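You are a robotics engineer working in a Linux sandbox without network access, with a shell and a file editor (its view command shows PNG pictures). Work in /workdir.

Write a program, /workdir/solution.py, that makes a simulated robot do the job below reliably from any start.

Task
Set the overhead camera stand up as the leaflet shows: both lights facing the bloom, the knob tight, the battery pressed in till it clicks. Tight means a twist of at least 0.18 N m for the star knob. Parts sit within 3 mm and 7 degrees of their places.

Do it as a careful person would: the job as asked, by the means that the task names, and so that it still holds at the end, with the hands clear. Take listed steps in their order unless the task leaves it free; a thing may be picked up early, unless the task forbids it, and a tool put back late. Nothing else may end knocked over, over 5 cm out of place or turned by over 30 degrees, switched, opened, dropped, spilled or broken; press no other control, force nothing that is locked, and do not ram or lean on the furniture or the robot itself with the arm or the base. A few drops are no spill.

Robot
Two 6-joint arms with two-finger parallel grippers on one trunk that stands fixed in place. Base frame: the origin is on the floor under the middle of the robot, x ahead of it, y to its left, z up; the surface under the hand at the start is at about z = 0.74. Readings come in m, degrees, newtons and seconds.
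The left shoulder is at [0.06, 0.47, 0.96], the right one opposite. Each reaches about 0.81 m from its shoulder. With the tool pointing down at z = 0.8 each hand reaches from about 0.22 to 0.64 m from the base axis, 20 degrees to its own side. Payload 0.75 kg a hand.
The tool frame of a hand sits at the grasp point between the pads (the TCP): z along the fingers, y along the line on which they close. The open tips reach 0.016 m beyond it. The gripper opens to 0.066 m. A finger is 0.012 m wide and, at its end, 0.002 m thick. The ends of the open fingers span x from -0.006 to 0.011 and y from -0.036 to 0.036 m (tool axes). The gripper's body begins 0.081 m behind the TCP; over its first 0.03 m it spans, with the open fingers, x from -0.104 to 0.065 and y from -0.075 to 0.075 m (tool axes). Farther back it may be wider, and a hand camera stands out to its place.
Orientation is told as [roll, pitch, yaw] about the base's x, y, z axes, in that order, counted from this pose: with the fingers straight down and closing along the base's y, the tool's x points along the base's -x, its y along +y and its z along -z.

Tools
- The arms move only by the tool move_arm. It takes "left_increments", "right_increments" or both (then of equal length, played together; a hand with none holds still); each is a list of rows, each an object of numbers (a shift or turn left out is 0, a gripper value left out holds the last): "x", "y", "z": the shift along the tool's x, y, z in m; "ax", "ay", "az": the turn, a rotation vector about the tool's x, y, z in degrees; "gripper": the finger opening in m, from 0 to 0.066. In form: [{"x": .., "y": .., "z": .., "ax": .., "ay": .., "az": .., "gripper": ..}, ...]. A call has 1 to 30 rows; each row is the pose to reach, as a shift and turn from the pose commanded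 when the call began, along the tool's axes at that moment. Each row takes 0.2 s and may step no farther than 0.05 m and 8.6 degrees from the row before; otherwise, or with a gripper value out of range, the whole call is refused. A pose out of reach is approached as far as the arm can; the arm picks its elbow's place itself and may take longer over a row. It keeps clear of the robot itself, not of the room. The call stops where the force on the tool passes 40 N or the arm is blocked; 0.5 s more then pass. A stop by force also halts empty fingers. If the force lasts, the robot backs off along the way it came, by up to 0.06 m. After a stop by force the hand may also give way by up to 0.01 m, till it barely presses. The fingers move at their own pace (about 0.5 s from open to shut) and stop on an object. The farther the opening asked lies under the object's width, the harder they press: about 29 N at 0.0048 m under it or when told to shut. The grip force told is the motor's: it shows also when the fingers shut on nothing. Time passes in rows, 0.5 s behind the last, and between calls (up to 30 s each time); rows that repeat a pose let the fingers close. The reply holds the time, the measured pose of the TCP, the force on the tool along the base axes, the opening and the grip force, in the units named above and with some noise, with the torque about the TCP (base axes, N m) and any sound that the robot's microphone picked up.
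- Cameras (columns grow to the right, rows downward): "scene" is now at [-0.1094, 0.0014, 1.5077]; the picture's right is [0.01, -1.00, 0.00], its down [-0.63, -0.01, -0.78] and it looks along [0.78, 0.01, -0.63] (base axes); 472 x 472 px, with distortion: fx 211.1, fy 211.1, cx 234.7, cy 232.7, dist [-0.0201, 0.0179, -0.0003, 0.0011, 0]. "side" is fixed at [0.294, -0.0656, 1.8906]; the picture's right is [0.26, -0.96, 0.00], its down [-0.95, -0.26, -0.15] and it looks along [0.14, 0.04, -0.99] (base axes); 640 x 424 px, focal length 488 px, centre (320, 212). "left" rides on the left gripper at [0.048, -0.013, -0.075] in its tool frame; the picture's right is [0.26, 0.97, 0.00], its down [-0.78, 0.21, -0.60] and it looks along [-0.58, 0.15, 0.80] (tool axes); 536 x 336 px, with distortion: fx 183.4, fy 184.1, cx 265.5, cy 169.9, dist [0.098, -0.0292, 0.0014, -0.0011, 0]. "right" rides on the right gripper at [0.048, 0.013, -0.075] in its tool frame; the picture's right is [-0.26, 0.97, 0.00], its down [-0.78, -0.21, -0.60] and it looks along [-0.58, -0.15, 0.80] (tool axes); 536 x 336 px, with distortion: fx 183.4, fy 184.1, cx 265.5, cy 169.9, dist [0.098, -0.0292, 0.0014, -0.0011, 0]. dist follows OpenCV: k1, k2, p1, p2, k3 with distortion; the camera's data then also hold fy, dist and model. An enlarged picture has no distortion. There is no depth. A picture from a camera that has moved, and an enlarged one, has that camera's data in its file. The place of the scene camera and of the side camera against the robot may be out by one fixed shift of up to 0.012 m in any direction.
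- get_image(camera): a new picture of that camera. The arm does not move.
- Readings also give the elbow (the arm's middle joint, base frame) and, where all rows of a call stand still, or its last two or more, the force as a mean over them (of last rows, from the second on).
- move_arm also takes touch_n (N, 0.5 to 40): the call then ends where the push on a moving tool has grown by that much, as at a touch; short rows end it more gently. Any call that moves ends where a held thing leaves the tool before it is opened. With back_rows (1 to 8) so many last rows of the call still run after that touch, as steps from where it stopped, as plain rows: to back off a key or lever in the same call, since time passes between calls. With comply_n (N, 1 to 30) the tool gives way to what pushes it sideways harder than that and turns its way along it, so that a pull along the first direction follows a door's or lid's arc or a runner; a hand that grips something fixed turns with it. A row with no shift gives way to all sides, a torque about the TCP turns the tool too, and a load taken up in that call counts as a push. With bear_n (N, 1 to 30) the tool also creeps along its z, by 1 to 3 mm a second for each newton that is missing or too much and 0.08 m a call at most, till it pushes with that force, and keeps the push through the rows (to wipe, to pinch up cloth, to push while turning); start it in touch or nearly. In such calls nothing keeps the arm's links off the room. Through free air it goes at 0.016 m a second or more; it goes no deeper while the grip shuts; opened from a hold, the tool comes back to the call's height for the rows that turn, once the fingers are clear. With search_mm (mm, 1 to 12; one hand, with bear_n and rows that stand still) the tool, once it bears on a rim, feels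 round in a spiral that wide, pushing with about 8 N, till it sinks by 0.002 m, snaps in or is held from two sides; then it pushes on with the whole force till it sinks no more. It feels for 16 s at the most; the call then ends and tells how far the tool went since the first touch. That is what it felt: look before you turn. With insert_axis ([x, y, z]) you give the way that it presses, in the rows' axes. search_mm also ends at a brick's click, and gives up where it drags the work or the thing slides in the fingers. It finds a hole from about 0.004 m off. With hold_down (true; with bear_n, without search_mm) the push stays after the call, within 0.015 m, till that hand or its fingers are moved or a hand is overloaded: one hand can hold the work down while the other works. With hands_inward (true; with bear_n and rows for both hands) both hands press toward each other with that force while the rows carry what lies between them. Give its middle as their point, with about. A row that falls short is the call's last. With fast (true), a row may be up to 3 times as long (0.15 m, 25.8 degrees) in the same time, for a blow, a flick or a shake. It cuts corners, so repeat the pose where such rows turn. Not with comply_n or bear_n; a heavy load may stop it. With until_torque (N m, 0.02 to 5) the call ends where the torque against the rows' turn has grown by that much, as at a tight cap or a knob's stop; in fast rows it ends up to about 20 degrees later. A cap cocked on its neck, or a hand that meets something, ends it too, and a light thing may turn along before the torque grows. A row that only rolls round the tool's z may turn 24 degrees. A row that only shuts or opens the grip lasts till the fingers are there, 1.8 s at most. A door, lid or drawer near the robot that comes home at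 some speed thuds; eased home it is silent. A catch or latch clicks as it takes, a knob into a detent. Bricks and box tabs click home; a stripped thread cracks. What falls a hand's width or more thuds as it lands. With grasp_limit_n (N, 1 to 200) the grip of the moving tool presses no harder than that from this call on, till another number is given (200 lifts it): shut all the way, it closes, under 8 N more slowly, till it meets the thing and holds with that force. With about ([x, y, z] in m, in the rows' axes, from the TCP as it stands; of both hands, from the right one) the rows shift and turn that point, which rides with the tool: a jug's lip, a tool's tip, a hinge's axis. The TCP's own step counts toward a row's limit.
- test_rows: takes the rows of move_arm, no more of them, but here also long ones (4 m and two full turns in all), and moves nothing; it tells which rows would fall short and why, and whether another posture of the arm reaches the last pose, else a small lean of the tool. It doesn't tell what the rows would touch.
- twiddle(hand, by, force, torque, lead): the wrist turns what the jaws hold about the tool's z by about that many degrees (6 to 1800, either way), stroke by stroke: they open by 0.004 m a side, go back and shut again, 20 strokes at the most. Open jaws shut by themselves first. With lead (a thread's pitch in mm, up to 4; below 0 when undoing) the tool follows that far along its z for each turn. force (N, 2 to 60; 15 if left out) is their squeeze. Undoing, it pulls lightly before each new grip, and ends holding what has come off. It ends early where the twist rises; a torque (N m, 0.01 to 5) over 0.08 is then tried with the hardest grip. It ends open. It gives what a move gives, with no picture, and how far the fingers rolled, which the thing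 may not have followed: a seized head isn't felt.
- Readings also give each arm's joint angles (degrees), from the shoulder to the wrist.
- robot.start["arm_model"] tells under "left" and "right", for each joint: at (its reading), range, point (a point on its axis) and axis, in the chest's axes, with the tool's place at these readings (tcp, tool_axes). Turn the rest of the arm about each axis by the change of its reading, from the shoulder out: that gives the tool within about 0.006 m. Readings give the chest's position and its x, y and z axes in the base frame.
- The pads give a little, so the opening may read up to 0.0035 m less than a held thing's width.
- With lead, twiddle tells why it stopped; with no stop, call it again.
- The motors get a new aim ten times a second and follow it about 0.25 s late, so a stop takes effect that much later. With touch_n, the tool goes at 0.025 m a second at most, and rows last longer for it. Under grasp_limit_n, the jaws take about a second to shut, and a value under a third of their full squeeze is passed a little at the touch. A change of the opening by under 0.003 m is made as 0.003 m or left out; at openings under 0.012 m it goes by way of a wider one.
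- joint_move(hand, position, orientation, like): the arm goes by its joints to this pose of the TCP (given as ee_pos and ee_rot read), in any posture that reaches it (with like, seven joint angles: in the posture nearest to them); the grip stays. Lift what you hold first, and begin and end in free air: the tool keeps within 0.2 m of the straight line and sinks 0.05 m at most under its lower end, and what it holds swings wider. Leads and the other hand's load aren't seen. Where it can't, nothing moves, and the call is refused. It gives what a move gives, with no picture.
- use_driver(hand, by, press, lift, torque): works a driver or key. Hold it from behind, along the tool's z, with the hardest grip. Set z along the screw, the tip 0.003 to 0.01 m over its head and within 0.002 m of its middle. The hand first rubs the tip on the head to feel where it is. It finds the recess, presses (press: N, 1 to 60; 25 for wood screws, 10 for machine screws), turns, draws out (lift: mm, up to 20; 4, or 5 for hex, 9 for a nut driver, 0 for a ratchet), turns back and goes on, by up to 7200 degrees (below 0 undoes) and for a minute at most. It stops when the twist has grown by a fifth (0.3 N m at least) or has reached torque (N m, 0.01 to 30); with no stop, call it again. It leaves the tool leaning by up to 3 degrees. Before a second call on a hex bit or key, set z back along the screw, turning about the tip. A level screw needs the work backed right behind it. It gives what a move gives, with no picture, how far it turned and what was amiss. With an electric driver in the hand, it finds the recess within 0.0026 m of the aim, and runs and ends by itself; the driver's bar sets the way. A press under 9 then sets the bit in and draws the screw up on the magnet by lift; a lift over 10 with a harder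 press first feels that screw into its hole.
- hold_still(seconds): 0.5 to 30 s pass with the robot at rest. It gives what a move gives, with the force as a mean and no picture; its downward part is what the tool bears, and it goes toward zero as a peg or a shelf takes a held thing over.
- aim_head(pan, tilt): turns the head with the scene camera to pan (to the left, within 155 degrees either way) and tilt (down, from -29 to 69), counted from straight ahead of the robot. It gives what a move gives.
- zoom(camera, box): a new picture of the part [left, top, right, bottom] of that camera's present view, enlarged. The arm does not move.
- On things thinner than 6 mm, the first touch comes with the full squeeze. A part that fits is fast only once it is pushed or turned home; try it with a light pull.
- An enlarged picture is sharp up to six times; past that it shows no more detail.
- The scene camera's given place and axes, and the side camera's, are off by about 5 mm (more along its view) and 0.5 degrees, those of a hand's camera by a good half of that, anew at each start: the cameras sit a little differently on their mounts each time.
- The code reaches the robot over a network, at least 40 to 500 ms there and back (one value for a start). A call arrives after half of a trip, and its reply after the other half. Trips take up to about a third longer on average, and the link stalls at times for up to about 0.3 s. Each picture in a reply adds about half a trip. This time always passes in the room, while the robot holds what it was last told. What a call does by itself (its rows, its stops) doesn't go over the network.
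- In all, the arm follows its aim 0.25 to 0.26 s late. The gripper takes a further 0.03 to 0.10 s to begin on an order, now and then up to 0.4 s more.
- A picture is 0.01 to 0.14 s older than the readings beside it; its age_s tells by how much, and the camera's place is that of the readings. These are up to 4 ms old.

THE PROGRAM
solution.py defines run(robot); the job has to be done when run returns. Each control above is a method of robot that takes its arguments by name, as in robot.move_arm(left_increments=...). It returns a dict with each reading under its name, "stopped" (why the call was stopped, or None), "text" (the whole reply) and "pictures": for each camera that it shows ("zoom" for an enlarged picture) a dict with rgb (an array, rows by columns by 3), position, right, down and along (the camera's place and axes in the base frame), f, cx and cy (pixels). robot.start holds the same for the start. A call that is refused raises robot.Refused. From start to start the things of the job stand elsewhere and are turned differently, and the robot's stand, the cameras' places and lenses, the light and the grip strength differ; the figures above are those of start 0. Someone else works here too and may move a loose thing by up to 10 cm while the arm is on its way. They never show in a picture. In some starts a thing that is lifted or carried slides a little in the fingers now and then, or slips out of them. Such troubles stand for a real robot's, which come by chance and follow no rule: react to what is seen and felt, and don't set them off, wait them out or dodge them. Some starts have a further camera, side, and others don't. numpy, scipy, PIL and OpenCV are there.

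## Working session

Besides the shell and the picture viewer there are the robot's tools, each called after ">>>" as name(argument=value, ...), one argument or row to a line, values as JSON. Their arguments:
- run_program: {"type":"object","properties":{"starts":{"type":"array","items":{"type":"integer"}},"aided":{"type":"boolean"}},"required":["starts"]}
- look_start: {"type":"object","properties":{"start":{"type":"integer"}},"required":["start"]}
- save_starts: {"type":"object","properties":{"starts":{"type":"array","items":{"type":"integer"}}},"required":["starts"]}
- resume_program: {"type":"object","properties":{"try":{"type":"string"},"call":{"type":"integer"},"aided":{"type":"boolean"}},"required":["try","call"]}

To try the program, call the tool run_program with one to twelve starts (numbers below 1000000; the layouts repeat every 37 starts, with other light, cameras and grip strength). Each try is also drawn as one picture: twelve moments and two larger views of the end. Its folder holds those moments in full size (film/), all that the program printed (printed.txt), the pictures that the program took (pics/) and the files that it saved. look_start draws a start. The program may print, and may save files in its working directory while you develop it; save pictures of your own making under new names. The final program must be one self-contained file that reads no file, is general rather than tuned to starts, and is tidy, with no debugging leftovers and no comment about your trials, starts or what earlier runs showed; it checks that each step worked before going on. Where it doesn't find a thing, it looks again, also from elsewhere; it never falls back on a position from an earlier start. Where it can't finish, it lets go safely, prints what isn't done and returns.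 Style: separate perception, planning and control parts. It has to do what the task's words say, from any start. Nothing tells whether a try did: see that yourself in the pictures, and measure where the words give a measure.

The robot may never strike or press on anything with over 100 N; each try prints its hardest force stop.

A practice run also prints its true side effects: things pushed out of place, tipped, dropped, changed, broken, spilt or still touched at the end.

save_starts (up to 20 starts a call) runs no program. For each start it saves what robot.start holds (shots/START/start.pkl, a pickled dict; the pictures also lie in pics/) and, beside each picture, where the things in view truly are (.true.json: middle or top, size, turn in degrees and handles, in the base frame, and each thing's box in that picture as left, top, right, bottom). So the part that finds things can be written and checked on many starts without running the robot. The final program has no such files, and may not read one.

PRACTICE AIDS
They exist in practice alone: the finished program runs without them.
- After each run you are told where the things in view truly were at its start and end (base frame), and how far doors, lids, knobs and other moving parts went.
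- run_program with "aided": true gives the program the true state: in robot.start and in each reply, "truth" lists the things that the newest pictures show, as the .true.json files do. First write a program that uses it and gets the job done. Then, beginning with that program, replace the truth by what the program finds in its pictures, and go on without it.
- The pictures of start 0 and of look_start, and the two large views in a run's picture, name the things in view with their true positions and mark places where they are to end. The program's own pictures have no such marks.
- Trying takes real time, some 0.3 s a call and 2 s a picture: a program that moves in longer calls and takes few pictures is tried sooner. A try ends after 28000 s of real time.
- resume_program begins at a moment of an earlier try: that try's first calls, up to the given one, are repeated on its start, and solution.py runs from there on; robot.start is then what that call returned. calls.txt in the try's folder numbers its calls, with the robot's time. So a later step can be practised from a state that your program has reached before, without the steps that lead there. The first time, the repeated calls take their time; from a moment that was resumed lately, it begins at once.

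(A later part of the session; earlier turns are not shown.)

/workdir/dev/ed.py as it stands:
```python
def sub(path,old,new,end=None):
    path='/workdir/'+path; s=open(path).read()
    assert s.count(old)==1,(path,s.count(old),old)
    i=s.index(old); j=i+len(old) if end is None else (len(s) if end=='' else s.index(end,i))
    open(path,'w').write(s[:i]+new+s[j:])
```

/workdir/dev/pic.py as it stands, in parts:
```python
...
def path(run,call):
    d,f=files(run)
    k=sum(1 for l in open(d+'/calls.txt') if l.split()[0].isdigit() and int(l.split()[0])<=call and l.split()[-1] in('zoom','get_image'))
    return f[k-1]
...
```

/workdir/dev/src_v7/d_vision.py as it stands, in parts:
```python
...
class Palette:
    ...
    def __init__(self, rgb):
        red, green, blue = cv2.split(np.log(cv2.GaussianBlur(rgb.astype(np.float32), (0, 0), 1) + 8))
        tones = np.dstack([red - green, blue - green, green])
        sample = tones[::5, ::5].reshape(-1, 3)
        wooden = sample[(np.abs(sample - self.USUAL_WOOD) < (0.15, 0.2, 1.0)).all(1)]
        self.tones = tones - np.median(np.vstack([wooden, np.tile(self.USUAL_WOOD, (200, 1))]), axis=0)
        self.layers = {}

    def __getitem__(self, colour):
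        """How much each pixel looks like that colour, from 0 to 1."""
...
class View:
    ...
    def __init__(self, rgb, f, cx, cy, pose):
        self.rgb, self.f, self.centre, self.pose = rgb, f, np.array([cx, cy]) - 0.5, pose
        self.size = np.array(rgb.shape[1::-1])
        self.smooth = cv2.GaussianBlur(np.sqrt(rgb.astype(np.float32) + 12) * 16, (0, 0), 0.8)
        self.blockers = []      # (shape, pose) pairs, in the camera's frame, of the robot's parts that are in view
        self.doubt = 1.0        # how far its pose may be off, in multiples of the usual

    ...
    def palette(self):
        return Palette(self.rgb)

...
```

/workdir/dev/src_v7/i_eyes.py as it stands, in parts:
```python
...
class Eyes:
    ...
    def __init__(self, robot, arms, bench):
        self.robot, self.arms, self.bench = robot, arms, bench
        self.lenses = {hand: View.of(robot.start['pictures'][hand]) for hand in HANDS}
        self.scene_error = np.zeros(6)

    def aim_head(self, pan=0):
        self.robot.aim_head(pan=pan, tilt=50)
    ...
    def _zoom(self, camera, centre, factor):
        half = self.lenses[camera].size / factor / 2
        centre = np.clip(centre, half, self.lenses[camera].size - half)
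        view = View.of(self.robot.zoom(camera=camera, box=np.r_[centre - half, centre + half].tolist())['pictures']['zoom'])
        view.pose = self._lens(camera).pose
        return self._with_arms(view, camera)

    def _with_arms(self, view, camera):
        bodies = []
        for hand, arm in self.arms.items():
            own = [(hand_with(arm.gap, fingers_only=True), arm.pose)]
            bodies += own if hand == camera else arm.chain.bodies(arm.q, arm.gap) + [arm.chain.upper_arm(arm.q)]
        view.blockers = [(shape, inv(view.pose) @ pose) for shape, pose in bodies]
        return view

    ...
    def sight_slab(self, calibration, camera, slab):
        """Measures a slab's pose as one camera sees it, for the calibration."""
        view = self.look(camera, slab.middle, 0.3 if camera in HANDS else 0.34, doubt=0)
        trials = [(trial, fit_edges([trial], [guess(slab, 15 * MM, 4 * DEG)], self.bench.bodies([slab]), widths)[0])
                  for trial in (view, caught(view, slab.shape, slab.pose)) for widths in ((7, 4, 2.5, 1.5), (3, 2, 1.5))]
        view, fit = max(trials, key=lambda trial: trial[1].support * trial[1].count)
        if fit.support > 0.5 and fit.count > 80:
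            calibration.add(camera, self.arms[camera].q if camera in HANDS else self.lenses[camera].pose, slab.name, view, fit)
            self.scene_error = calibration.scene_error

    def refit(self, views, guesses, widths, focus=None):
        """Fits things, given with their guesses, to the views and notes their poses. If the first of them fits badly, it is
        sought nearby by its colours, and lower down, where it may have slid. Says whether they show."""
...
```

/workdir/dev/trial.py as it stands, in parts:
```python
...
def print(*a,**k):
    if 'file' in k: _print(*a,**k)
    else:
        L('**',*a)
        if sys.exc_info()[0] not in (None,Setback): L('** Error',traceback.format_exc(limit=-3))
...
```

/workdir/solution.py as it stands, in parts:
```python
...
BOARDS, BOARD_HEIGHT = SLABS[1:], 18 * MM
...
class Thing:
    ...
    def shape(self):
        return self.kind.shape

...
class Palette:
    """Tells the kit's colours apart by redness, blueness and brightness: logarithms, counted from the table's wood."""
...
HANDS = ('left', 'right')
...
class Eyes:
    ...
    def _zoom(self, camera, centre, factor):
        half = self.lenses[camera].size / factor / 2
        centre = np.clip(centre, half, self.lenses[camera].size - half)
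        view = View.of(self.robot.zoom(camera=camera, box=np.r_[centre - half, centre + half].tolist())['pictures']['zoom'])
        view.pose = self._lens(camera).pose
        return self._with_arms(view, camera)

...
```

View /tmp/a.png

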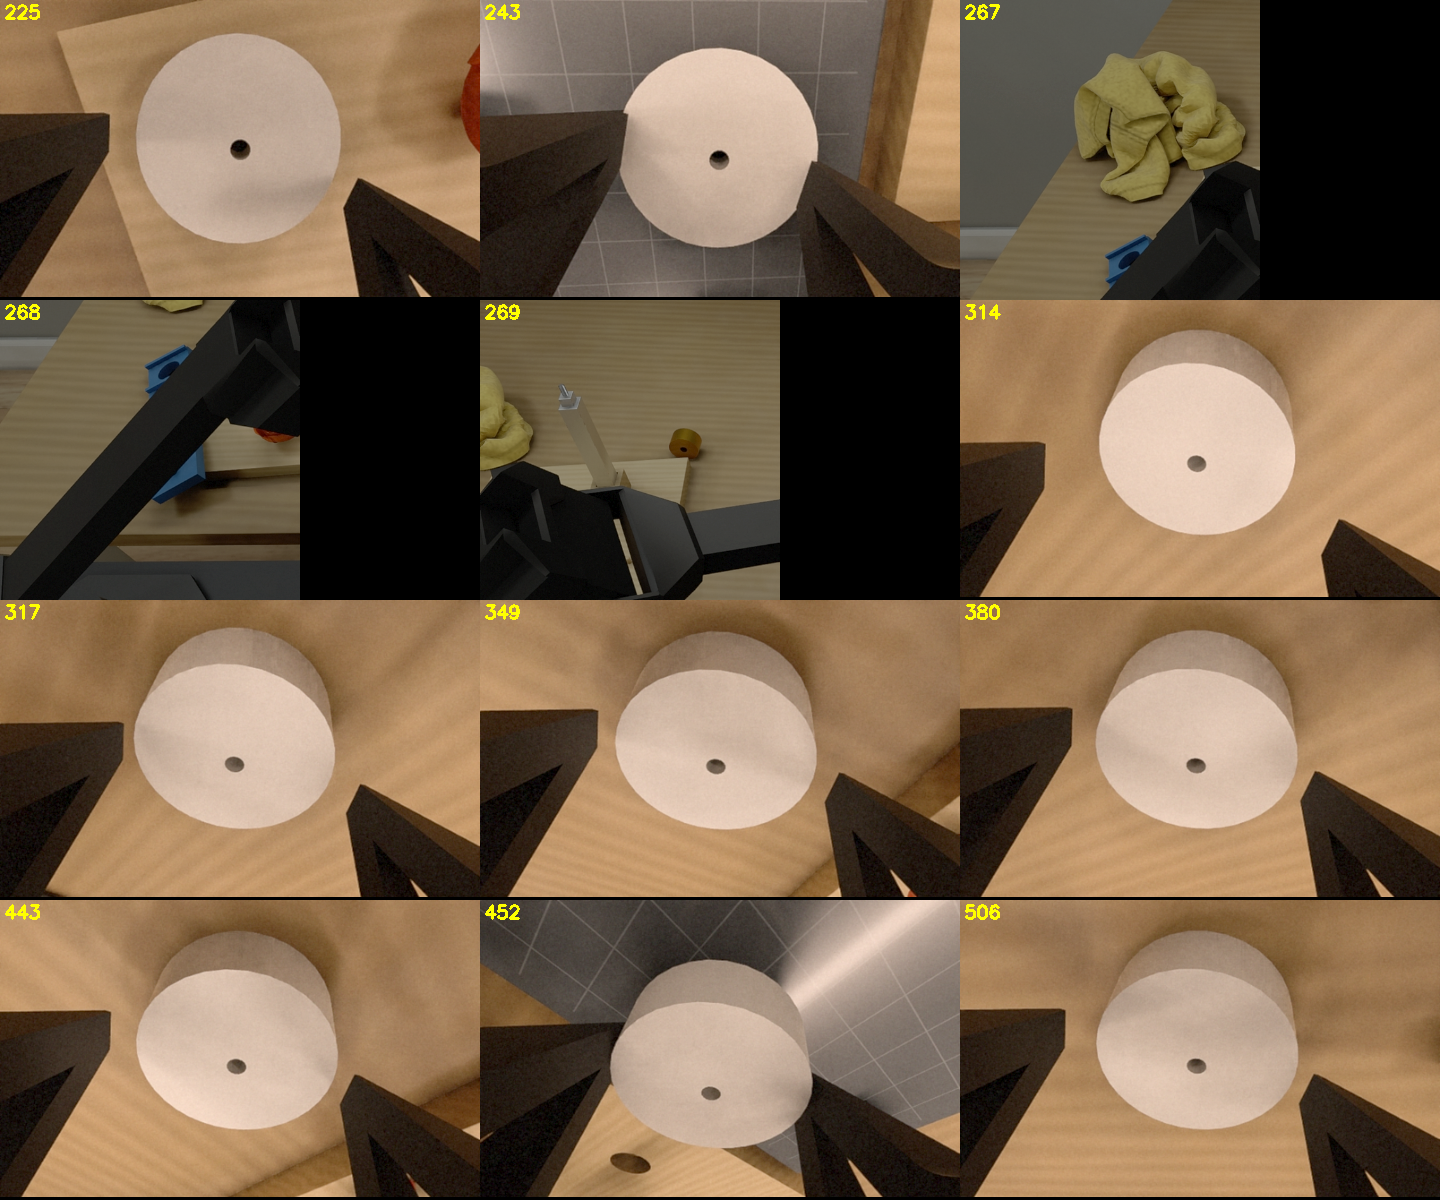

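```bash
cd /workdir && sed -n 1,58p src/d_vision.py; sed -n 1,130p src/e_search.py
```

```text
# ======================================================================================================================
# Perception: fitting shapes to the edges in pictures
# ======================================================================================================================

class Palette:
    """Tells the kit's colours apart by redness, blueness and brightness: logarithms, counted from the table's wood."""

    USUAL_WOOD = np.array([0.17, -0.35, 4.9], np.float32)
    SOFTNESS = (0.06, 0.06, 0.2)
    RANGES = {'wood': ((-0.12, 0.2), (-0.22, 0.16), (-1.2, 0.8)),
              'plate': ((-0.33, -0.07), (0.2, 0.48), (-0.8, 1.0)),
              'white': ((-0.33, -0.04), (0.16, 0.48), (-0.65, 1.5)),
              'hollow': ((-0.33, -0.02), (0.12, 0.48), (-3, 0.1)),
              'steel': ((-0.33, 0.0), (0.12, 0.5), (-1.0, 1.5)),
              'dark': ((-0.36, 0.12), (0.05, 0.5), (-5, -0.45)),
              'blue': ((-3, -0.33), (0.42, 3), (-3, 1.5)),
              'teal': ((-3, -0.4), (-0.3, 0.38), (-3, 1.5)),
              'red': ((0.55, 3), (-0.32, 0.6), (-4, 1.5)),
              'petal': ((0.5, 3), (-3, -0.14), (-4, 1.5)),
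              'stalk': ((-3, -0.35), (-3, -0.1), (-4, 1.5)),
              'brass': ((-0.2, 0.58), (-3, -0.42), (-2, 1.5)),
              'led': ((-0.25, 0.3), (-3, -0.12), (-1.0, 1.5))}

    def __init__(self, rgb):
        red, green, blue = cv2.split(np.log(cv2.GaussianBlur(rgb.astype(np.float32), (0, 0), 1) + 8))
        tones = np.dstack([red - green, blue - green, green])
        sample = tones[::5, ::5].reshape(-1, 3)
        wooden = sample[(np.abs(sample - self.USUAL_WOOD) < (0.15, 0.2, 1.0)).all(1)]
        self.tones = tones - np.median(np.vstack([wooden, np.tile(self.USUAL_WOOD, (200, 1))]), axis=0)
        self.layers = {}

    def __getitem__(self, colour):
        """How much each pixel looks like that colour, from 0 to 1."""
        if colour not in self.layers:
            layer = np.ones(self.tones.shape[:2], np.float32)
            for tone, (low, high), soft in zip(cv2.split(self.tones), self.RANGES[colour], self.SOFTNESS):
                layer *= ramp(np.minimum(tone - low, high - tone), -soft, soft)
            self.layers[colour] = np.maximum(layer, 0.8 * self['red']) if colour == 'petal' else layer
        return self.layers[colour]


class View:
    """An undistorted picture and the pose of the camera that took it."""

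    def __init__(self, rgb, f, cx, cy, pose):
        self.rgb, self.f, self.centre, self.pose = rgb, f, np.array([cx, cy]) - 0.5, pose
        self.size = np.array(rgb.shape[1::-1])
        self.smooth = cv2.GaussianBlur(np.sqrt(rgb.astype(np.float32) + 12) * 16, (0, 0), 0.8)
        self.blockers = []      # (shape, pose) pairs, in the camera's frame, of the robot's parts that are in view
        self.doubt = 1.0        # how far its pose may be off, in multiples of the usual

    @classmethod
    def of(cls, picture):
        axes = np.stack([picture['right'], picture['down'], picture['along']], 1)
        pose = frame(Rotation.from_matrix(axes).as_matrix(), picture['position'])
        return cls(picture['rgb'], picture['f'], picture['cx'], picture['cy'], pose)


# ======================================================================================================================
# Perception: finding the table, the slabs on it and the loose parts
# ======================================================================================================================

class Overhead:
    """A layer of a view as seen from straight above, on a grid that can be turned about its middle."""

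    CELL, HALF, MIDDLE = 4 * MM, 230, np.array([0.45, 0.0])

    def __init__(self, view, layer, z=TABLE):
        cells = np.stack(np.meshgrid(*[np.arange(2 * self.HALF + 1)] * 2, indexing='ij'), -1)
        pixels = view.project(np.dstack([self.places(cells), np.full(cells.shape[:2], z)]))
        self.grid = cv2.remap(cv2.GaussianBlur(layer, (0, 0), 1.5), pixels.astype(np.float32), None, cv2.INTER_LINEAR,
                              borderMode=cv2.BORDER_REPLICATE)

    def places(self, cells, turn=0.0):
        return self.MIDDLE + (np.asarray(cells) - self.HALF) * self.CELL @ rz(turn)[:2, :2].T

    def cells(self, places):
        return np.clip(np.round((places[..., :2] - self.MIDDLE) / self.CELL).astype(int) + self.HALF, 0, 2 * self.HALF)

    def turned(self, turn):
        matrix = cv2.getRotationMatrix2D((self.HALF, self.HALF), -turn / DEG, 1)
        return cv2.warpAffine(self.grid, matrix, self.grid.shape, borderMode=cv2.BORDER_REPLICATE)

    def rises(self, turn, axis):
        """Where the layer steps up (1) or down (-1) along an axis of the turned grid."""
        grid = self.turned(turn)
        return np.clip((np.roll(grid, -1, axis) - np.roll(grid, 1, axis)) / 0.2, -1, 1)

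    def rectangles(self, size, count):
        """The poses of the rectangles of that size whose outlines stand out best."""
        length, width = np.round(np.array(size) / self.CELL / 2).astype(int)
        found = []
        for turn in np.arange(0, 180, 2) * DEG:
            ends, sides = cv2.blur(self.rises(turn, 0), (2 * width + 1, 1)), cv2.blur(self.rises(turn, 1), (1, 2 * length + 1))
            score = np.roll(ends, length, 0) - np.roll(ends, -length, 0) + np.roll(sides, width, 1) - np.roll(sides, -width, 1)
            for _ in range(2):
                cell = np.unravel_index(score.argmax(), score.shape)
                found.append((score[cell], frame(rz(turn), [*self.places(cell, turn), TABLE])))
                cv2.circle(score, (int(cell[1]), int(cell[0])), int(width), 0, -1)
        poses = []
        for _, pose in sorted(found, key=lambda entry: -entry[0]):
            if all(norm(offset(pose, other)[:3]) > 0.02 or abs(wrap(heading(pose) - heading(other), np.pi)) > 0.3 for other in poses):
                poses.append(pose)
                if len(poses) == count:
                    break
        return poses


def disc(radius):
    return cv2.getStructuringElement(cv2.MORPH_ELLIPSE, (2 * int(radius) + 1,) * 2)


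def bulk(layer, radius):
    """Those areas of a layer that are wider than any loose part."""
    small = cv2.resize(layer, None, fx=8 / radius, fy=8 / radius, interpolation=cv2.INTER_AREA)
    small = cv2.morphologyEx(cv2.morphologyEx(small, cv2.MORPH_CLOSE, disc(3)), cv2.MORPH_OPEN, disc(8))
    return cv2.resize(cv2.dilate(small, disc(3)), layer.shape[::-1])


class Bench:
    """What is known of the table and of all that stands on it."""

    def __init__(self):
        self.slabs = {name: Thing(name) for name in SLABS}
        self.parts = [Thing(name) for name, _, _ in LEAFLET]
        self.steps = [Step(name, self[parent], place) for name, parent, place in LEAFLET]
        self.front = self.wall = self.leaflet = self.bare = None

    def __getitem__(self, name):
        return self.slabs.get(name) or next(part for part in self.parts if part.name == name)

    def step(self, name):
        return next(step for step in self.steps if step.name == name)

    def things(self, but=()):
        return [thing for thing in [*self.slabs.values(), *self.parts] if thing.pose is not None and thing not in but]

    def bodies(self, but=()):
        return [(thing.shape, thing.pose) for thing in self.things(but)]

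    def loose(self, but=()):
        """The parts whose places are known and that are not fitted yet."""
        return [part for part in self.parts if part.pose is not None and not part.parent and part not in but]

    def neighbours(self, part, pose, within):
        """The loose parts that are within a distance of a part at a pose, the nearest first."""
        gaps = {other: clearance([(other.shape, other.pose)], [(part.shape, pose)]) for other in self.loose([part])}
        return sorted((other for other in gaps if gaps[other] < within), key=gaps.get)

    def burdens(self, part):
        """The loose parts that would be raised or toppled if a part were lifted."""
        def gap(other, lift):
            return clearance([(other.shape, other.pose)], [(part.shape, moved(part.pose, lift * EZ))])

        return [other for other in self.neighbours(part, part.pose, 0.02)
                if min(gap(other, lift) for lift in (0.006, 0.012, 0.02, 0.03, 0.04)) < min(gap(other, 0), 0) - 1.5 * MM]

    def riders(self, thing):
        """All the parts that are fitted on a thing."""
        return [rider for part in self.parts if part.parent is thing for rider in [part, *self.riders(part)]]

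    def shift(self, thing, pose):
        """Moves a thing together with all that is fitted on it."""
        for rider in self.riders(thing):
            rider.pose = pose @ inv(thing.pose) @ rider.pose
        thing.pose = pose

    def ground(self, points, margin=0.0):
        """The height of the table, or of the slab on it, under each point."""
        heights = np.full(points.shape[:-1], TABLE)
        for slab in self.slabs.values():
            if slab.pose is not None:
                top = slab.shape.solids[0].corners.max(0) + (margin, margin, 0)
                local = (points[..., :2] - slab.pose[:2, 3]) @ slab.pose[:2, :2]
                heights[(np.abs(local[..., 0]) < top[0]) & (np.abs(local[..., 1]) < top[1])] = TABLE + top[2]
        return heights

    def heights(self, shape, poses):
        """How far a shape is above the ground at each of the poses."""
        points = apply_all(poses, shape.outline)
        return (points[..., 2] - self.ground(points, -2 * MM)).min(1)

    def inside(self, points):
        """How far the points lie from the table's front edge and from the wall."""
        return np.minimum(points[..., 0] - self.front, points[..., 1] - self.wall)
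```

```bash
cd /workdir && sed -n '/^class Evidence/,/^def /p' src/e_search.py; cat > /tmp/cast.py <<'E'
import sys,glob,os; sys.path.insert(0,'/workdir')
from solution import *
np.set_printoptions(precision=2,suppress=True,linewidth=200)
def load(f): return cv2.imread(f)[...,::-1].copy()
def tones(rgb):
    r,g,b=cv2.split(np.log(cv2.GaussianBlur(rgb.astype(np.float32),(0,0),1)+8)); return np.dstack([r-g,b-g,g])
for n in (225,243,314,317,349,443,452,506):
    im=load(f'/workdir/runs/087_start413/pics/{n}_zoom.png'); t=tones(im); p=Palette(im); h,w=im.shape[:2]
    print(n,'plinth',t[h//2-40:h//2-10,w//2-20:w//2+20].mean((0,1)),'corner',t[10:60,-90:-10].mean((0,1)),'ref',(t-p.tones)[0,0],'white',p['white'][h//2-40:h//2-10,w//2-20:w//2+20].mean())
E
python3 /tmp/cast.py; grep -n "palette\|Palette" solution.py
```

```text
class Evidence:
    """How well poses of one shape agree with the colours in some views; what other things explain counts for nothing."""

    PIXEL = 1.2 * MM
    FAINT = ('steel', 'mirror')

    def __init__(self, views, thing, near, bench, others=(), covers=()):
        self.shape, self.views, self.bench, self.layers = thing.shape, views, bench, []
        self.bare = [~hidden_by(covers, view.eye, apply(thing.pose if covers else np.eye(4), thing.shape.skin)) for view in views]
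        self.colours, self.index = np.unique(thing.shape.skin_colours, return_inverse=True)
        for view in views:
            pixel = norm(near - view.eye) / view.f
            known = view.silhouette(others) | bench.foreign(view)
            layers = [np.where(known, -0.1, self._layer(view, colour, pixel)).astype(np.float32) for colour in self.colours]
            size = tuple(np.maximum(view.size * min(pixel / self.PIXEL, 1), 8).astype(int).tolist())
            layers = [cv2.resize(layer, size, interpolation=cv2.INTER_AREA) for layer in layers]
            self.layers.append(np.pad(layers, ((0, 0), (1, 1), (1, 1)), constant_values=-0.1))

    def _layer(self, view, colour, pixel):
        palette, base = view.palette, self.bench['base']
        layer = palette['steel' if colour in self.FAINT else colour]
        if colour == 'led':
            dots = ramp(cv2.morphologyEx(palette.tones[..., 1], cv2.MORPH_BLACKHAT, disc(3.5 * MM / pixel)), 0.1, 0.2)
            layer = cv2.morphologyEx((layer * dots).astype(np.float32), cv2.MORPH_CLOSE, disc(3.5 * MM / pixel))
            return 2 * cv2.dilate(layer, disc(1.5 * MM / pixel)) - 1
        if colour in ('blue', 'brass'):
            layer = layer * (1 - 0.8 * bulk(layer, 0.036 / pixel))
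        if colour in self.FAINT + ('white', 'dark'):
            plate = view.silhouette([(base.shape, base.pose)])
            if plate.any():
                contrast = palette.tones[..., 2] - np.median(palette.tones[..., 2][plate])
                layer = layer * np.where(plate, ramp(-contrast if colour == 'dark' else contrast, 0.25, 0.55), 1)
        return {'steel': 2 * layer - 0.6, 'mirror': 0.5 * layer - 0.05}.get(colour, 2 * layer - 1)

    def scores(self, poses, stride=1):
        """About 1 where the whole shape lies on its own colours, and about -1 where none of it does."""
        shape, total = self.shape, 0
        normals, index = shape.skin_normals[::stride], self.index[::stride]
        points = apply_all(poses, shape.skin[::stride])
        below = np.maximum(TABLE + BOARD_HEIGHT - 2 * MM - points[..., 2:], 0)
        for view, layers, bare in zip(self.views, self.layers, self.bare):
            sight = view.eye - apply_all(poses, shape.middle[None])
            towards = unit((sight @ poses[:, :3, :3])[:, 0])
            weights = np.maximum(towards @ normals.T, 0) * shape.exposure[(towards @ SIGHT_LINES.T).argmax(1), ::stride]
            weights *= bare[::stride]
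            low = (below[..., 0] > 0) & (weights > 0)
            weights[low] *= self.bench.ground((points + below * sight / sight[..., 2:])[low]) < TABLE + BOARD_HEIGHT
            size = np.array(layers.shape[:0:-1]) - 2
            pixels = np.clip((view.project(points) + 0.5) * (size / view.size) + 1, 0, size + 1).astype(int)
            total = total + (weights * layers[index, pixels[..., 1], pixels[..., 0]]).sum(1)
        return total * 4 / len(index) / len(self.views)

    def merit(self, fit):
        """How well both the colours and the edges bear out a fit; above 0 for a likely one."""
        shown = np.sqrt(min(fit.count / len(self.views) / max(0.4 * len(self.shape.edge_points), 50), 1))
        return self.scores(fit.pose[None])[0] + fit.support * shown - 0.4

    def peaks(self, count):
        """The pixels of the first view around which the shape's colours are thickest, and the shape's point for them."""
        shares = np.bincount(self.index) * np.where(np.isin(self.colours, self.FAINT), 1e-3, 1)
        layer = cv2.GaussianBlur(np.maximum(self.layers[0][shares > 0.25 * shares.max()].max(0), 0), (0, 0), 5)
        peaks = []
        while len(peaks) < count and layer.max() > 0.1:
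            row, column = np.unravel_index(layer.argmax(), layer.shape)
            peaks.append((column - 0.5, row - 0.5))
            cv2.circle(layer, (int(column), int(row)), int(max(0.4 * self.shape.radius, 0.02) / self.PIXEL), 0, -1)
        heart = np.average(self.shape.skin, 0, (shares > 0.25 * shares.max())[self.index])
        return np.reshape(peaks, (-1, 2)) * self.views[0].size / (np.array(layer.shape[::-1]) - 2), heart


def climb(score, poses, pivot, shifts, turns, rounds, children, finest):
225 plinth [ 0.17 -0.15  4.98] corner [ 0.37 -0.51  4.5 ] ref [ 0.3  -0.4   4.79] white 1.0
243 plinth [ 0.18 -0.16  5.15] corner [ 0.37 -0.58  4.37] ref [ 0.18 -0.16  5.  ] white 0.0
314 plinth [ 0.16 -0.13  5.3 ] corner [ 0.32 -0.4   4.85] ref [ 0.3  -0.36  4.87] white 1.0
317 plinth [ 0.17 -0.13  5.23] corner [ 0.35 -0.47  4.59] ref [ 0.22 -0.27  4.89] white 0.15149398
349 plinth [ 0.18 -0.15  5.11] corner [ 0.34 -0.44  4.58] ref [ 0.22 -0.27  4.9 ] white 0.0870613
443 plinth [ 0.17 -0.15  5.17] corner [ 0.36 -0.47  4.59] ref [ 0.26 -0.35  4.9 ] white 0.7653004
452 plinth [ 0.17 -0.15  5.14] corner [ 0.16 -0.11  5.07] ref [ 0.18 -0.17  4.94] white 0.0
506 plinth [ 0.18 -0.16  5.03] corner [ 0.35 -0.48  4.58] ref [ 0.18 -0.17  4.98] white 0.0
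667:class Palette:
725:    def palette(self):
726:        return Palette(self.rgb)
801:            stencil = cv2.GaussianBlur(np.max([view.palette[colour] for colour in shape.ragged], axis=0), (0, 0), 0.8)
1075:    palette = view.palette
1076:    bench.bare = Overhead(view, palette['wood'])
1079:    rises = Overhead(view, palette['wood'] * (palette.tones[..., 2] + 1.5)).rises(0, 0)[:, np.abs(y) < 0.45]
1084:    paper = (Overhead(view, palette['white']).grid > 0.5) & (bench.inside(places) > 0.03) & (y < 0.6)
1104:    palette = view.palette
1110:        layer = 0.4 * palette['plate'] if name == 'base' else palette.tones[..., 2] * palette['wood']
1148:        palette, base = view.palette, self.bench['base']
1149:        layer = palette['steel' if colour in self.FAINT else colour]
1151:            dots = ramp(cv2.morphologyEx(palette.tones[..., 1], cv2.MORPH_BLACKHAT, disc(3.5 * MM / pixel)), 0.1, 0.2)
1159:                contrast = palette.tones[..., 2] - np.median(palette.tones[..., 2][plate])
1221:        scale, green = view.f * MM / view.local(head)[2], view.palette['stalk']
1223:        layer = green - 0.6 * ramp(view.palette.tones[..., 2], -1.2, -0.6) * (1 - np.maximum(green, view.palette['petal']))
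```

```bash
cd /workdir && python3 - <<'E'
import sys; sys.path.insert(0,'dev')
from ed import sub
sub('src/d_vision.py',"    def __init__(self, rgb):\n        red,",'''    def __init__(self, rgb, wood):
        """Wood is the tone that the table is expected to have in this camera's pictures."""
        red, green, blue = cv2.split(np.log(cv2.GaussianBlur(rgb.astype(np.float32), (0, 0), 1) + 8))
        tones = np.dstack([red - green, blue - green, green])
        self.sample = tones[::5, ::5].reshape(-1, 3)
        wooden = self.sample[(np.abs(self.sample - wood) < (0.15, 0.2, 1.0)).all(1)]
        self.tones = tones - np.median(np.vstack([wooden, np.tile(wood, (200, 1))]), axis=0)
        self.layers = {}

    def main_tone(self):
        """The hue of most of what is well lit, at the usual brightness of wood."""
        lit = self.sample[self.sample[:, 2] >= np.median(self.sample[:, 2])]
        return np.r_[np.median(lit[:, :2], axis=0), self.USUAL_WOOD[2]]

''',"    def __getitem__(self, colour)")
sub('src/d_vision.py',"        return Palette(self.rgb)","        return Palette(self.rgb, self.wood)")
sub('src/d_vision.py',"in multiples of the usual\n","in multiples of the usual\n        self.wood = Palette.USUAL_WOOD\n")
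sub('src/i_eyes.py',"        self.scene_error = np.zeros(6)\n","        self.scene_error = np.zeros(6)\n        self.woods = {camera: [] for camera in (*HANDS, 'scene')}    # the tones of wood as each camera has shown it\n")
sub('src/i_eyes.py',"""    def _with_arms(self, view, camera):
        bodies = []
""",'''    def _completed(self, view, camera):
        """Adds to a view what is known beforehand: the camera's colour cast, and where the arms are."""
        view.wood, bodies = np.median(self.woods[camera] or [view.wood], axis=0), []
''')
s=open('src/i_eyes.py').read().replace('self._with_arms(','self._completed('); open('src/i_eyes.py','w').write(s)
sub('src/i_eyes.py',"""            self.scene_error = calibration.scene_error
""","""            self.scene_error = calibration.scene_error
            if slab.name in BOARDS:
                self.woods[camera].append(view.palette.main_tone())
""")
sub('src/i_eyes.py','''"""Measures a slab's pose as one camera sees it, for the calibration."""''','''"""Measures a slab's pose as one camera sees it, for the calibration. A board also shows that camera's colour cast."""''')
E
bash dev/build.sh; grep -n "_with_arms" solution.py
cat > /tmp/cast2.py <<'E'
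import sys,glob,os,json; sys.path.insert(0,'/workdir')
from solution import *
from multiprocessing import Pool
np.set_printoptions(precision=2,suppress=True,linewidth=220)
U=Palette.USUAL_WOOD
def load(f): return cv2.imread(f)[...,::-1].copy()
def ref(im,w):
    p=Palette(im,w); assert p.tones.dtype==np.float32; return p.sample[0]-p.tones[0,0]
def one(d):
    cv2.setNumThreads(1)
    fs=sorted(glob.glob(d+'/pics/*_zoom.png'),key=lambda f:int(os.path.basename(f).split('_')[0]))[:45]
    ims=[load(f) for f in fs]; first=next(i for i,m in enumerate(ims) if m.shape[0]!=m.shape[1])
    sc=ims[first-2:first]; hand=ims[first:first+26]; out=d[-3:]
    for name,boards,rest in (('S',sc,ims[first-10:first-3]),('L',hand[3:9],hand[:13]),('R',hand[16:22],hand[13:])):
        T=np.array([Palette(m,U).main_tone() for m in boards]); w=np.median(T,axis=0)
        diff=np.array([ref(m,w)-ref(m,U) for m in rest])
        out+=f' | {name} {w[0]:5.2f} {w[1]:5.2f} sp {np.ptp(T[:,:2],axis=0).max():.2f} d {np.median(np.abs(diff[:,:2]).max(1)):.2f}/{np.abs(diff[:,:2]).max():.2f}'
    return out
ds=sorted(glob.glob('/workdir/runs/08[0457]_*')+glob.glob('/workdir/runs/079_*'))
with Pool(8) as p: print('\n'.join(p.map(one,ds)))
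E
time python3 /tmp/cast2.py
```

```text
3032 solution.py
372 | S  0.16 -0.31 sp 0.02 d 0.00/0.03 | L  0.20 -0.32 sp 0.03 d 0.01/0.02 | R  0.18 -0.33 sp 0.03 d 0.01/0.01
373 | S  0.15 -0.33 sp 0.01 d 0.00/0.01 | L  0.17 -0.34 sp 0.04 d 0.00/0.01 | R  0.14 -0.32 sp 0.03 d 0.00/0.02
374 | S  0.14 -0.33 sp 0.01 d 0.01/0.03 | L  0.18 -0.34 sp 0.03 d 0.00/0.01 | R  0.16 -0.32 sp 0.02 d 0.01/0.02
375 | S  0.14 -0.31 sp 0.02 d 0.01/0.01 | L  0.18 -0.33 sp 0.04 d 0.00/0.02 | R  0.18 -0.32 sp 0.02 d 0.01/0.02
376 | S  0.10 -0.28 sp 0.01 d 0.02/0.14 | L  0.07 -0.26 sp 0.02 d 0.02/0.05 | R  0.13 -0.29 sp 0.03 d 0.02/0.04
377 | S  0.12 -0.32 sp 0.01 d 0.01/0.03 | L  0.17 -0.34 sp 0.04 d 0.00/0.01 | R  0.15 -0.35 sp 0.03 d 0.00/0.01
378 | S  0.16 -0.35 sp 0.01 d 0.00/0.00 | L  0.13 -0.34 sp 0.03 d 0.00/0.01 | R  0.13 -0.33 sp 0.04 d 0.00/0.01
379 | S  0.14 -0.28 sp 0.01 d 0.02/0.03 | L  0.14 -0.31 sp 0.03 d 0.01/0.02 | R  0.13 -0.32 sp 0.02 d 0.01/0.02
380 | S  0.14 -0.35 sp 0.01 d 0.00/0.01 | L  0.08 -0.29 sp 0.03 d 0.01/0.03 | R  0.16 -0.34 sp 0.03 d 0.00/0.01
381 | S  0.13 -0.33 sp 0.01 d 0.01/0.01 | L  0.14 -0.31 sp 0.02 d 0.01/0.01 | R  0.17 -0.33 sp 0.02 d 0.00/0.01
382 | S  0.15 -0.33 sp 0.02 d 0.01/0.01 | L  0.19 -0.35 sp 0.03 d 0.00/0.00 | R  0.11 -0.31 sp 0.02 d 0.01/0.02
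383 | S  0.17 -0.32 sp 0.02 d 0.01/0.04 | L  0.13 -0.28 sp 0.03 d 0.01/0.03 | R  0.11 -0.29 sp 0.03 d 0.01/0.02
384 | S  0.15 -0.30 sp 0.00 d 0.01/0.02 | L  0.13 -0.30 sp 0.04 d 0.01/0.02 | R  0.15 -0.33 sp 0.02 d 0.01/0.01
385 | S  0.13 -0.31 sp 0.01 d 0.00/0.02 | L  0.13 -0.32 sp 0.04 d 0.01/0.01 | R  0.18 -0.34 sp 0.02 d 0.00/0.00
386 | S  0.18 -0.31 sp 0.03 d 0.01/0.02 | L  0.22 -0.33 sp 0.03 d 0.00/0.01 | R  0.17 -0.29 sp 0.02 d 0.01/0.04
387 | S  0.13 -0.31 sp 0.01 d 0.00/0.01 | L  0.13 -0.31 sp 0.04 d 0.01/0.02 | R  0.13 -0.31 sp 0.01 d 0.01/0.02
393 | S  0.12 -0.33 sp 0.02 d 0.01/0.05 | L  0.14 -0.33 sp 0.02 d 0.00/0.01 | R  0.16 -0.35 sp 0.04 d 0.00/0.01
394 | S  0.13 -0.29 sp 0.01 d 0.02/0.18 | L  0.14 -0.30 sp 0.03 d 0.01/0.02 | R  0.16 -0.34 sp 0.02 d 0.00/0.01
395 | S  0.15 -0.34 sp 0.02 d 0.00/0.02 | L  0.14 -0.30 sp 0.03 d 0.01/0.02 | R  0.10 -0.32 sp 0.03 d 0.01/0.03
396 | S  0.15 -0.31 sp 0.01 d 0.01/0.02 | L  0.16 -0.31 sp 0.02 d 0.01/0.02 | R  0.16 -0.30 sp 0.03 d 0.01/0.04
397 | S  0.14 -0.35 sp 0.01 d 0.00/0.01 | L  0.14 -0.34 sp 0.04 d 0.00/0.01 | R  0.14 -0.32 sp 0.03 d 0.01/0.02
398 | S  0.09 -0.30 sp 0.01 d 0.03/0.34 | L  0.15 -0.31 sp 0.04 d 0.01/0.01 | R  0.10 -0.28 sp 0.02 d 0.02/0.05
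399 | S  0.16 -0.32 sp 0.01 d 0.01/0.01 | L  0.17 -0.31 sp 0.02 d 0.01/0.02 | R  0.17 -0.32 sp 0.02 d 0.01/0.02
400 | S  0.15 -0.31 sp 0.01 d 0.00/0.01 | L  0.14 -0.31 sp 0.03 d 0.01/0.03 | R  0.13 -0.30 sp 0.02 d 0.01/0.03
401 | S  0.17 -0.36 sp 0.02 d 0.00/0.02 | L  0.16 -0.32 sp 0.05 d 0.01/0.02 | R  0.14 -0.33 sp 0.02 d 0.00/0.02
402 | S  0.16 -0.35 sp 0.01 d 0.00/0.00 | L  0.15 -0.32 sp 0.03 d 0.01/0.01 | R  0.16 -0.35 sp 0.03 d 0.00/0.01
403 | S  0.13 -0.31 sp 0.02 d 0.01/0.02 | L  0.18 -0.35 sp 0.03 d 0.00/0.00 | R  0.15 -0.33 sp 0.03 d 0.00/0.02
404 | S  0.13 -0.31 sp 0.01 d 0.01/0.02 | L  0.13 -0.33 sp 0.03 d 0.01/0.02 | R  0.15 -0.33 sp 0.03 d 0.01/0.02
405 | S  0.14 -0.31 sp 0.01 d 0.01/0.01 | L  0.13 -0.30 sp 0.02 d 0.02/0.03 | R  0.16 -0.31 sp 0.02 d 0.01/0.03
406 | S  0.15 -0.33 sp 0.01 d 0.00/0.01 | L  0.17 -0.33 sp 0.04 d 0.00/0.01 | R  0.13 -0.31 sp 0.02 d 0.01/0.02
407 | S  0.15 -0.33 sp 0.01 d 0.01/0.01 | L  0.16 -0.31 sp 0.03 d 0.01/0.02 | R  0.18 -0.34 sp 0.04 d 0.00/0.01
408 | S  0.12 -0.31 sp 0.01 d 0.01/0.01 | L  0.14 -0.32 sp 0.05 d 0.01/0.02 | R  0.13 -0.29 sp 0.02 d 0.01/0.04
409 | S  0.14 -0.34 sp 0.02 d 0.00/0.01 | L  0.20 -0.35 sp 0.04 d 0.00/0.00 | R  0.19 -0.36 sp 0.03 d 0.00/0.01
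410 | S  0.12 -0.33 sp 0.01 d 0.00/0.01 | L  0.20 -0.33 sp 0.04 d 0.00/0.01 | R  0.12 -0.31 sp 0.02 d 0.01/0.02
411 | S  0.14 -0.29 sp 0.01 d 0.01/0.06 | L  0.18 -0.32 sp 0.04 d 0.01/0.01 | R  0.13 -0.29 sp 0.03 d 0.01/0.04
412 | S  0.12 -0.32 sp 0.01 d 0.01/0.04 | L  0.14 -0.33 sp 0.03 d 0.01/0.01 | R  0.15 -0.34 sp 0.03 d 0.00/0.01
413 | S  0.12 -0.32 sp 0.01 d 0.01/0.02 | L  0.30 -0.41 sp 0.03 d 0.07/0.25 | R  0.15 -0.32 sp 0.04 d 0.01/0.02
414 | S  0.11 -0.31 sp 0.01 d 0.00/0.05 | L  0.13 -0.31 sp 0.03 d 0.01/0.01 | R  0.13 -0.30 sp 0.03 d 0.01/0.03
415 | S  0.14 -0.31 sp 0.01 d 0.01/0.02 | L  0.15 -0.34 sp 0.04 d 0.00/0.01 | R  0.16 -0.32 sp 0.03 d 0.00/0.02
416 | S  0.14 -0.31 sp 0.02 d 0.01/0.04 | L  0.16 -0.31 sp 0.04 d 0.01/0.02 | R  0.14 -0.29 sp 0.02 d 0.01/0.03
real	0m17.704s
user	0m23.876s
sys	0m9.993s
```

```bash
cd /workdir && python3 - <<'E'
import sys; sys.path.insert(0,'dev')
from ed import sub
sub('src/d_vision.py',"    SOFTNESS =","    USUAL_BOARD = np.array([0.145, -0.32], np.float32)\n    SOFTNESS =")
sub('src/d_vision.py',"    def main_tone(self):",'''    def wood_from_board(self):
        """For a picture that mostly shows a board: the tone that the table's wood has under the same colour cast."""
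        lit = self.sample[self.sample[:, 2] >= np.median(self.sample[:, 2])]
        return self.USUAL_WOOD + np.append(np.median(lit[:, :2], axis=0) - self.USUAL_BOARD, np.float32(0))

''',"    def __getitem__(self, colour)")
sub('src/i_eyes.py',"view.palette.main_tone()","view.palette.wood_from_board()")
E
bash dev/build.sh; python3 dev/unused.py | head -1; sed -i 's/main_tone/wood_from_board/' /tmp/cast2.py; python3 /tmp/cast2.py | awk '{m=0; n=split($0,a,"/"); for(i=2;i<=n;i++){v=substr(a[i],1,4)+0; if(v>m)m=v}; if(m>0.04)print}'
cat > /tmp/cast3.py <<'E'
exec(open('/tmp/cast2.py').read().split('def one')[0])
d='/workdir/runs/087_start413'
fs=sorted(glob.glob(d+'/pics/*_zoom.png'),key=lambda f:int(os.path.basename(f).split('_')[0]))
ims=[load(f) for f in fs[:45]]; first=next(i for i,m in enumerate(ims) if m.shape[0]!=m.shape[1])
w=np.median([Palette(m,U).wood_from_board() for m in ims[first+3:first+9]],axis=0); print(w,w.dtype)
rows=[]
for n in (225,243,257,314,317,349,452,506):
    im=load(f'{d}/pics/{n}_zoom.png'); p=Palette(im,w); h,x=im.shape[:2]
    print(n,ref(im,w),'white',p['white'][h//2-40:h//2-10,x//2-20:x//2+20].mean().round(2),'was',Palette(im,U)['white'][h//2-40:h//2-10,x//2-20:x//2+20].mean().round(2))
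E
python3 /tmp/cast3.py; diff dev/final_v7.py solution.py
```

```text
3033 solution.py
longest 138 0
398 | S  0.12 -0.33 sp 0.01 d 0.01/0.05 | L  0.18 -0.34 sp 0.04 d 0.00/0.01 | R  0.13 -0.31 sp 0.02 d 0.01/0.04
413 | S  0.14 -0.35 sp 0.01 d 0.00/0.00 | L  0.33 -0.44 sp 0.03 d 0.07/0.26 | R  0.18 -0.35 sp 0.04 d 0.00/0.01
[ 0.33 -0.44  4.9 ] float32
225 [ 0.31 -0.44  4.67] white 1.0 was 1.0
243 [ 0.32 -0.44  4.9 ] white 1.0 was 0.0
257 [ 0.32 -0.44  4.9 ] white 1.0 was 0.0
314 [ 0.33 -0.45  4.82] white 1.0 was 1.0
317 [ 0.34 -0.47  4.72] white 1.0 was 0.15
349 [ 0.34 -0.45  4.66] white 1.0 was 0.09
452 [ 0.32 -0.44  4.9 ] white 1.0 was 0.0
506 [ 0.34 -0.47  4.66] white 1.0 was 0.0
670a671
>     USUAL_BOARD = np.array([0.145, -0.32], np.float32)
686c687,688
<     def __init__(self, rgb):
---
>     def __init__(self, rgb, wood):
>         """Wood is the tone that the table is expected to have in this camera's pictures."""
689,691c691,693
<         sample = tones[::5, ::5].reshape(-1, 3)
<         wooden = sample[(np.abs(sample - self.USUAL_WOOD) < (0.15, 0.2, 1.0)).all(1)]
<         self.tones = tones - np.median(np.vstack([wooden, np.tile(self.USUAL_WOOD, (200, 1))]), axis=0)
---
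>         self.sample = tones[::5, ::5].reshape(-1, 3)
>         wooden = self.sample[(np.abs(self.sample - wood) < (0.15, 0.2, 1.0)).all(1)]
>         self.tones = tones - np.median(np.vstack([wooden, np.tile(wood, (200, 1))]), axis=0)
693a696,700
>     def wood_from_board(self):
>         """For a picture that mostly shows a board: the tone that the table's wood has under the same colour cast."""
>         lit = self.sample[self.sample[:, 2] >= np.median(self.sample[:, 2])]
>         return self.USUAL_WOOD + np.append(np.median(lit[:, :2], axis=0) - self.USUAL_BOARD, np.float32(0))
> 
712a720
>         self.wood = Palette.USUAL_WOOD
726c734
<         return Palette(self.rgb)
---
>         return Palette(self.rgb, self.wood)
2248a2257
>         self.woods = {camera: [] for camera in (*HANDS, 'scene')}    # the tones of wood as each camera has shown it
2264c2273
<         return self._with_arms(view, camera)
---
>         return self._completed(view, camera)
2266,2267c2275,2277
<     def _with_arms(self, view, camera):
<         bodies = []
---
>     def _completed(self, view, camera):
>         """Adds to a view what is known beforehand: the camera's colour cast, and where the arms are."""
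>         view.wood, bodies = np.median(self.woods[camera] or [view.wood], axis=0), []
2289c2299
<         return self._with_arms(mosaic([self._zoom('scene', np.array(centre), self.ZOOM) for centre in centres]), 'scene')
---
>         return self._completed(mosaic([self._zoom('scene', np.array(centre), self.ZOOM) for centre in centres]), 'scene')
2292c2302
<         """Measures a slab's pose as one camera sees it, for the calibration."""
---
>         """Measures a slab's pose as one camera sees it, for the calibration. A board also shows that camera's colour cast."""
2299a2310,2311
>             if slab.name in BOARDS:
>                 self.woods[camera].append(view.palette.wood_from_board())
```

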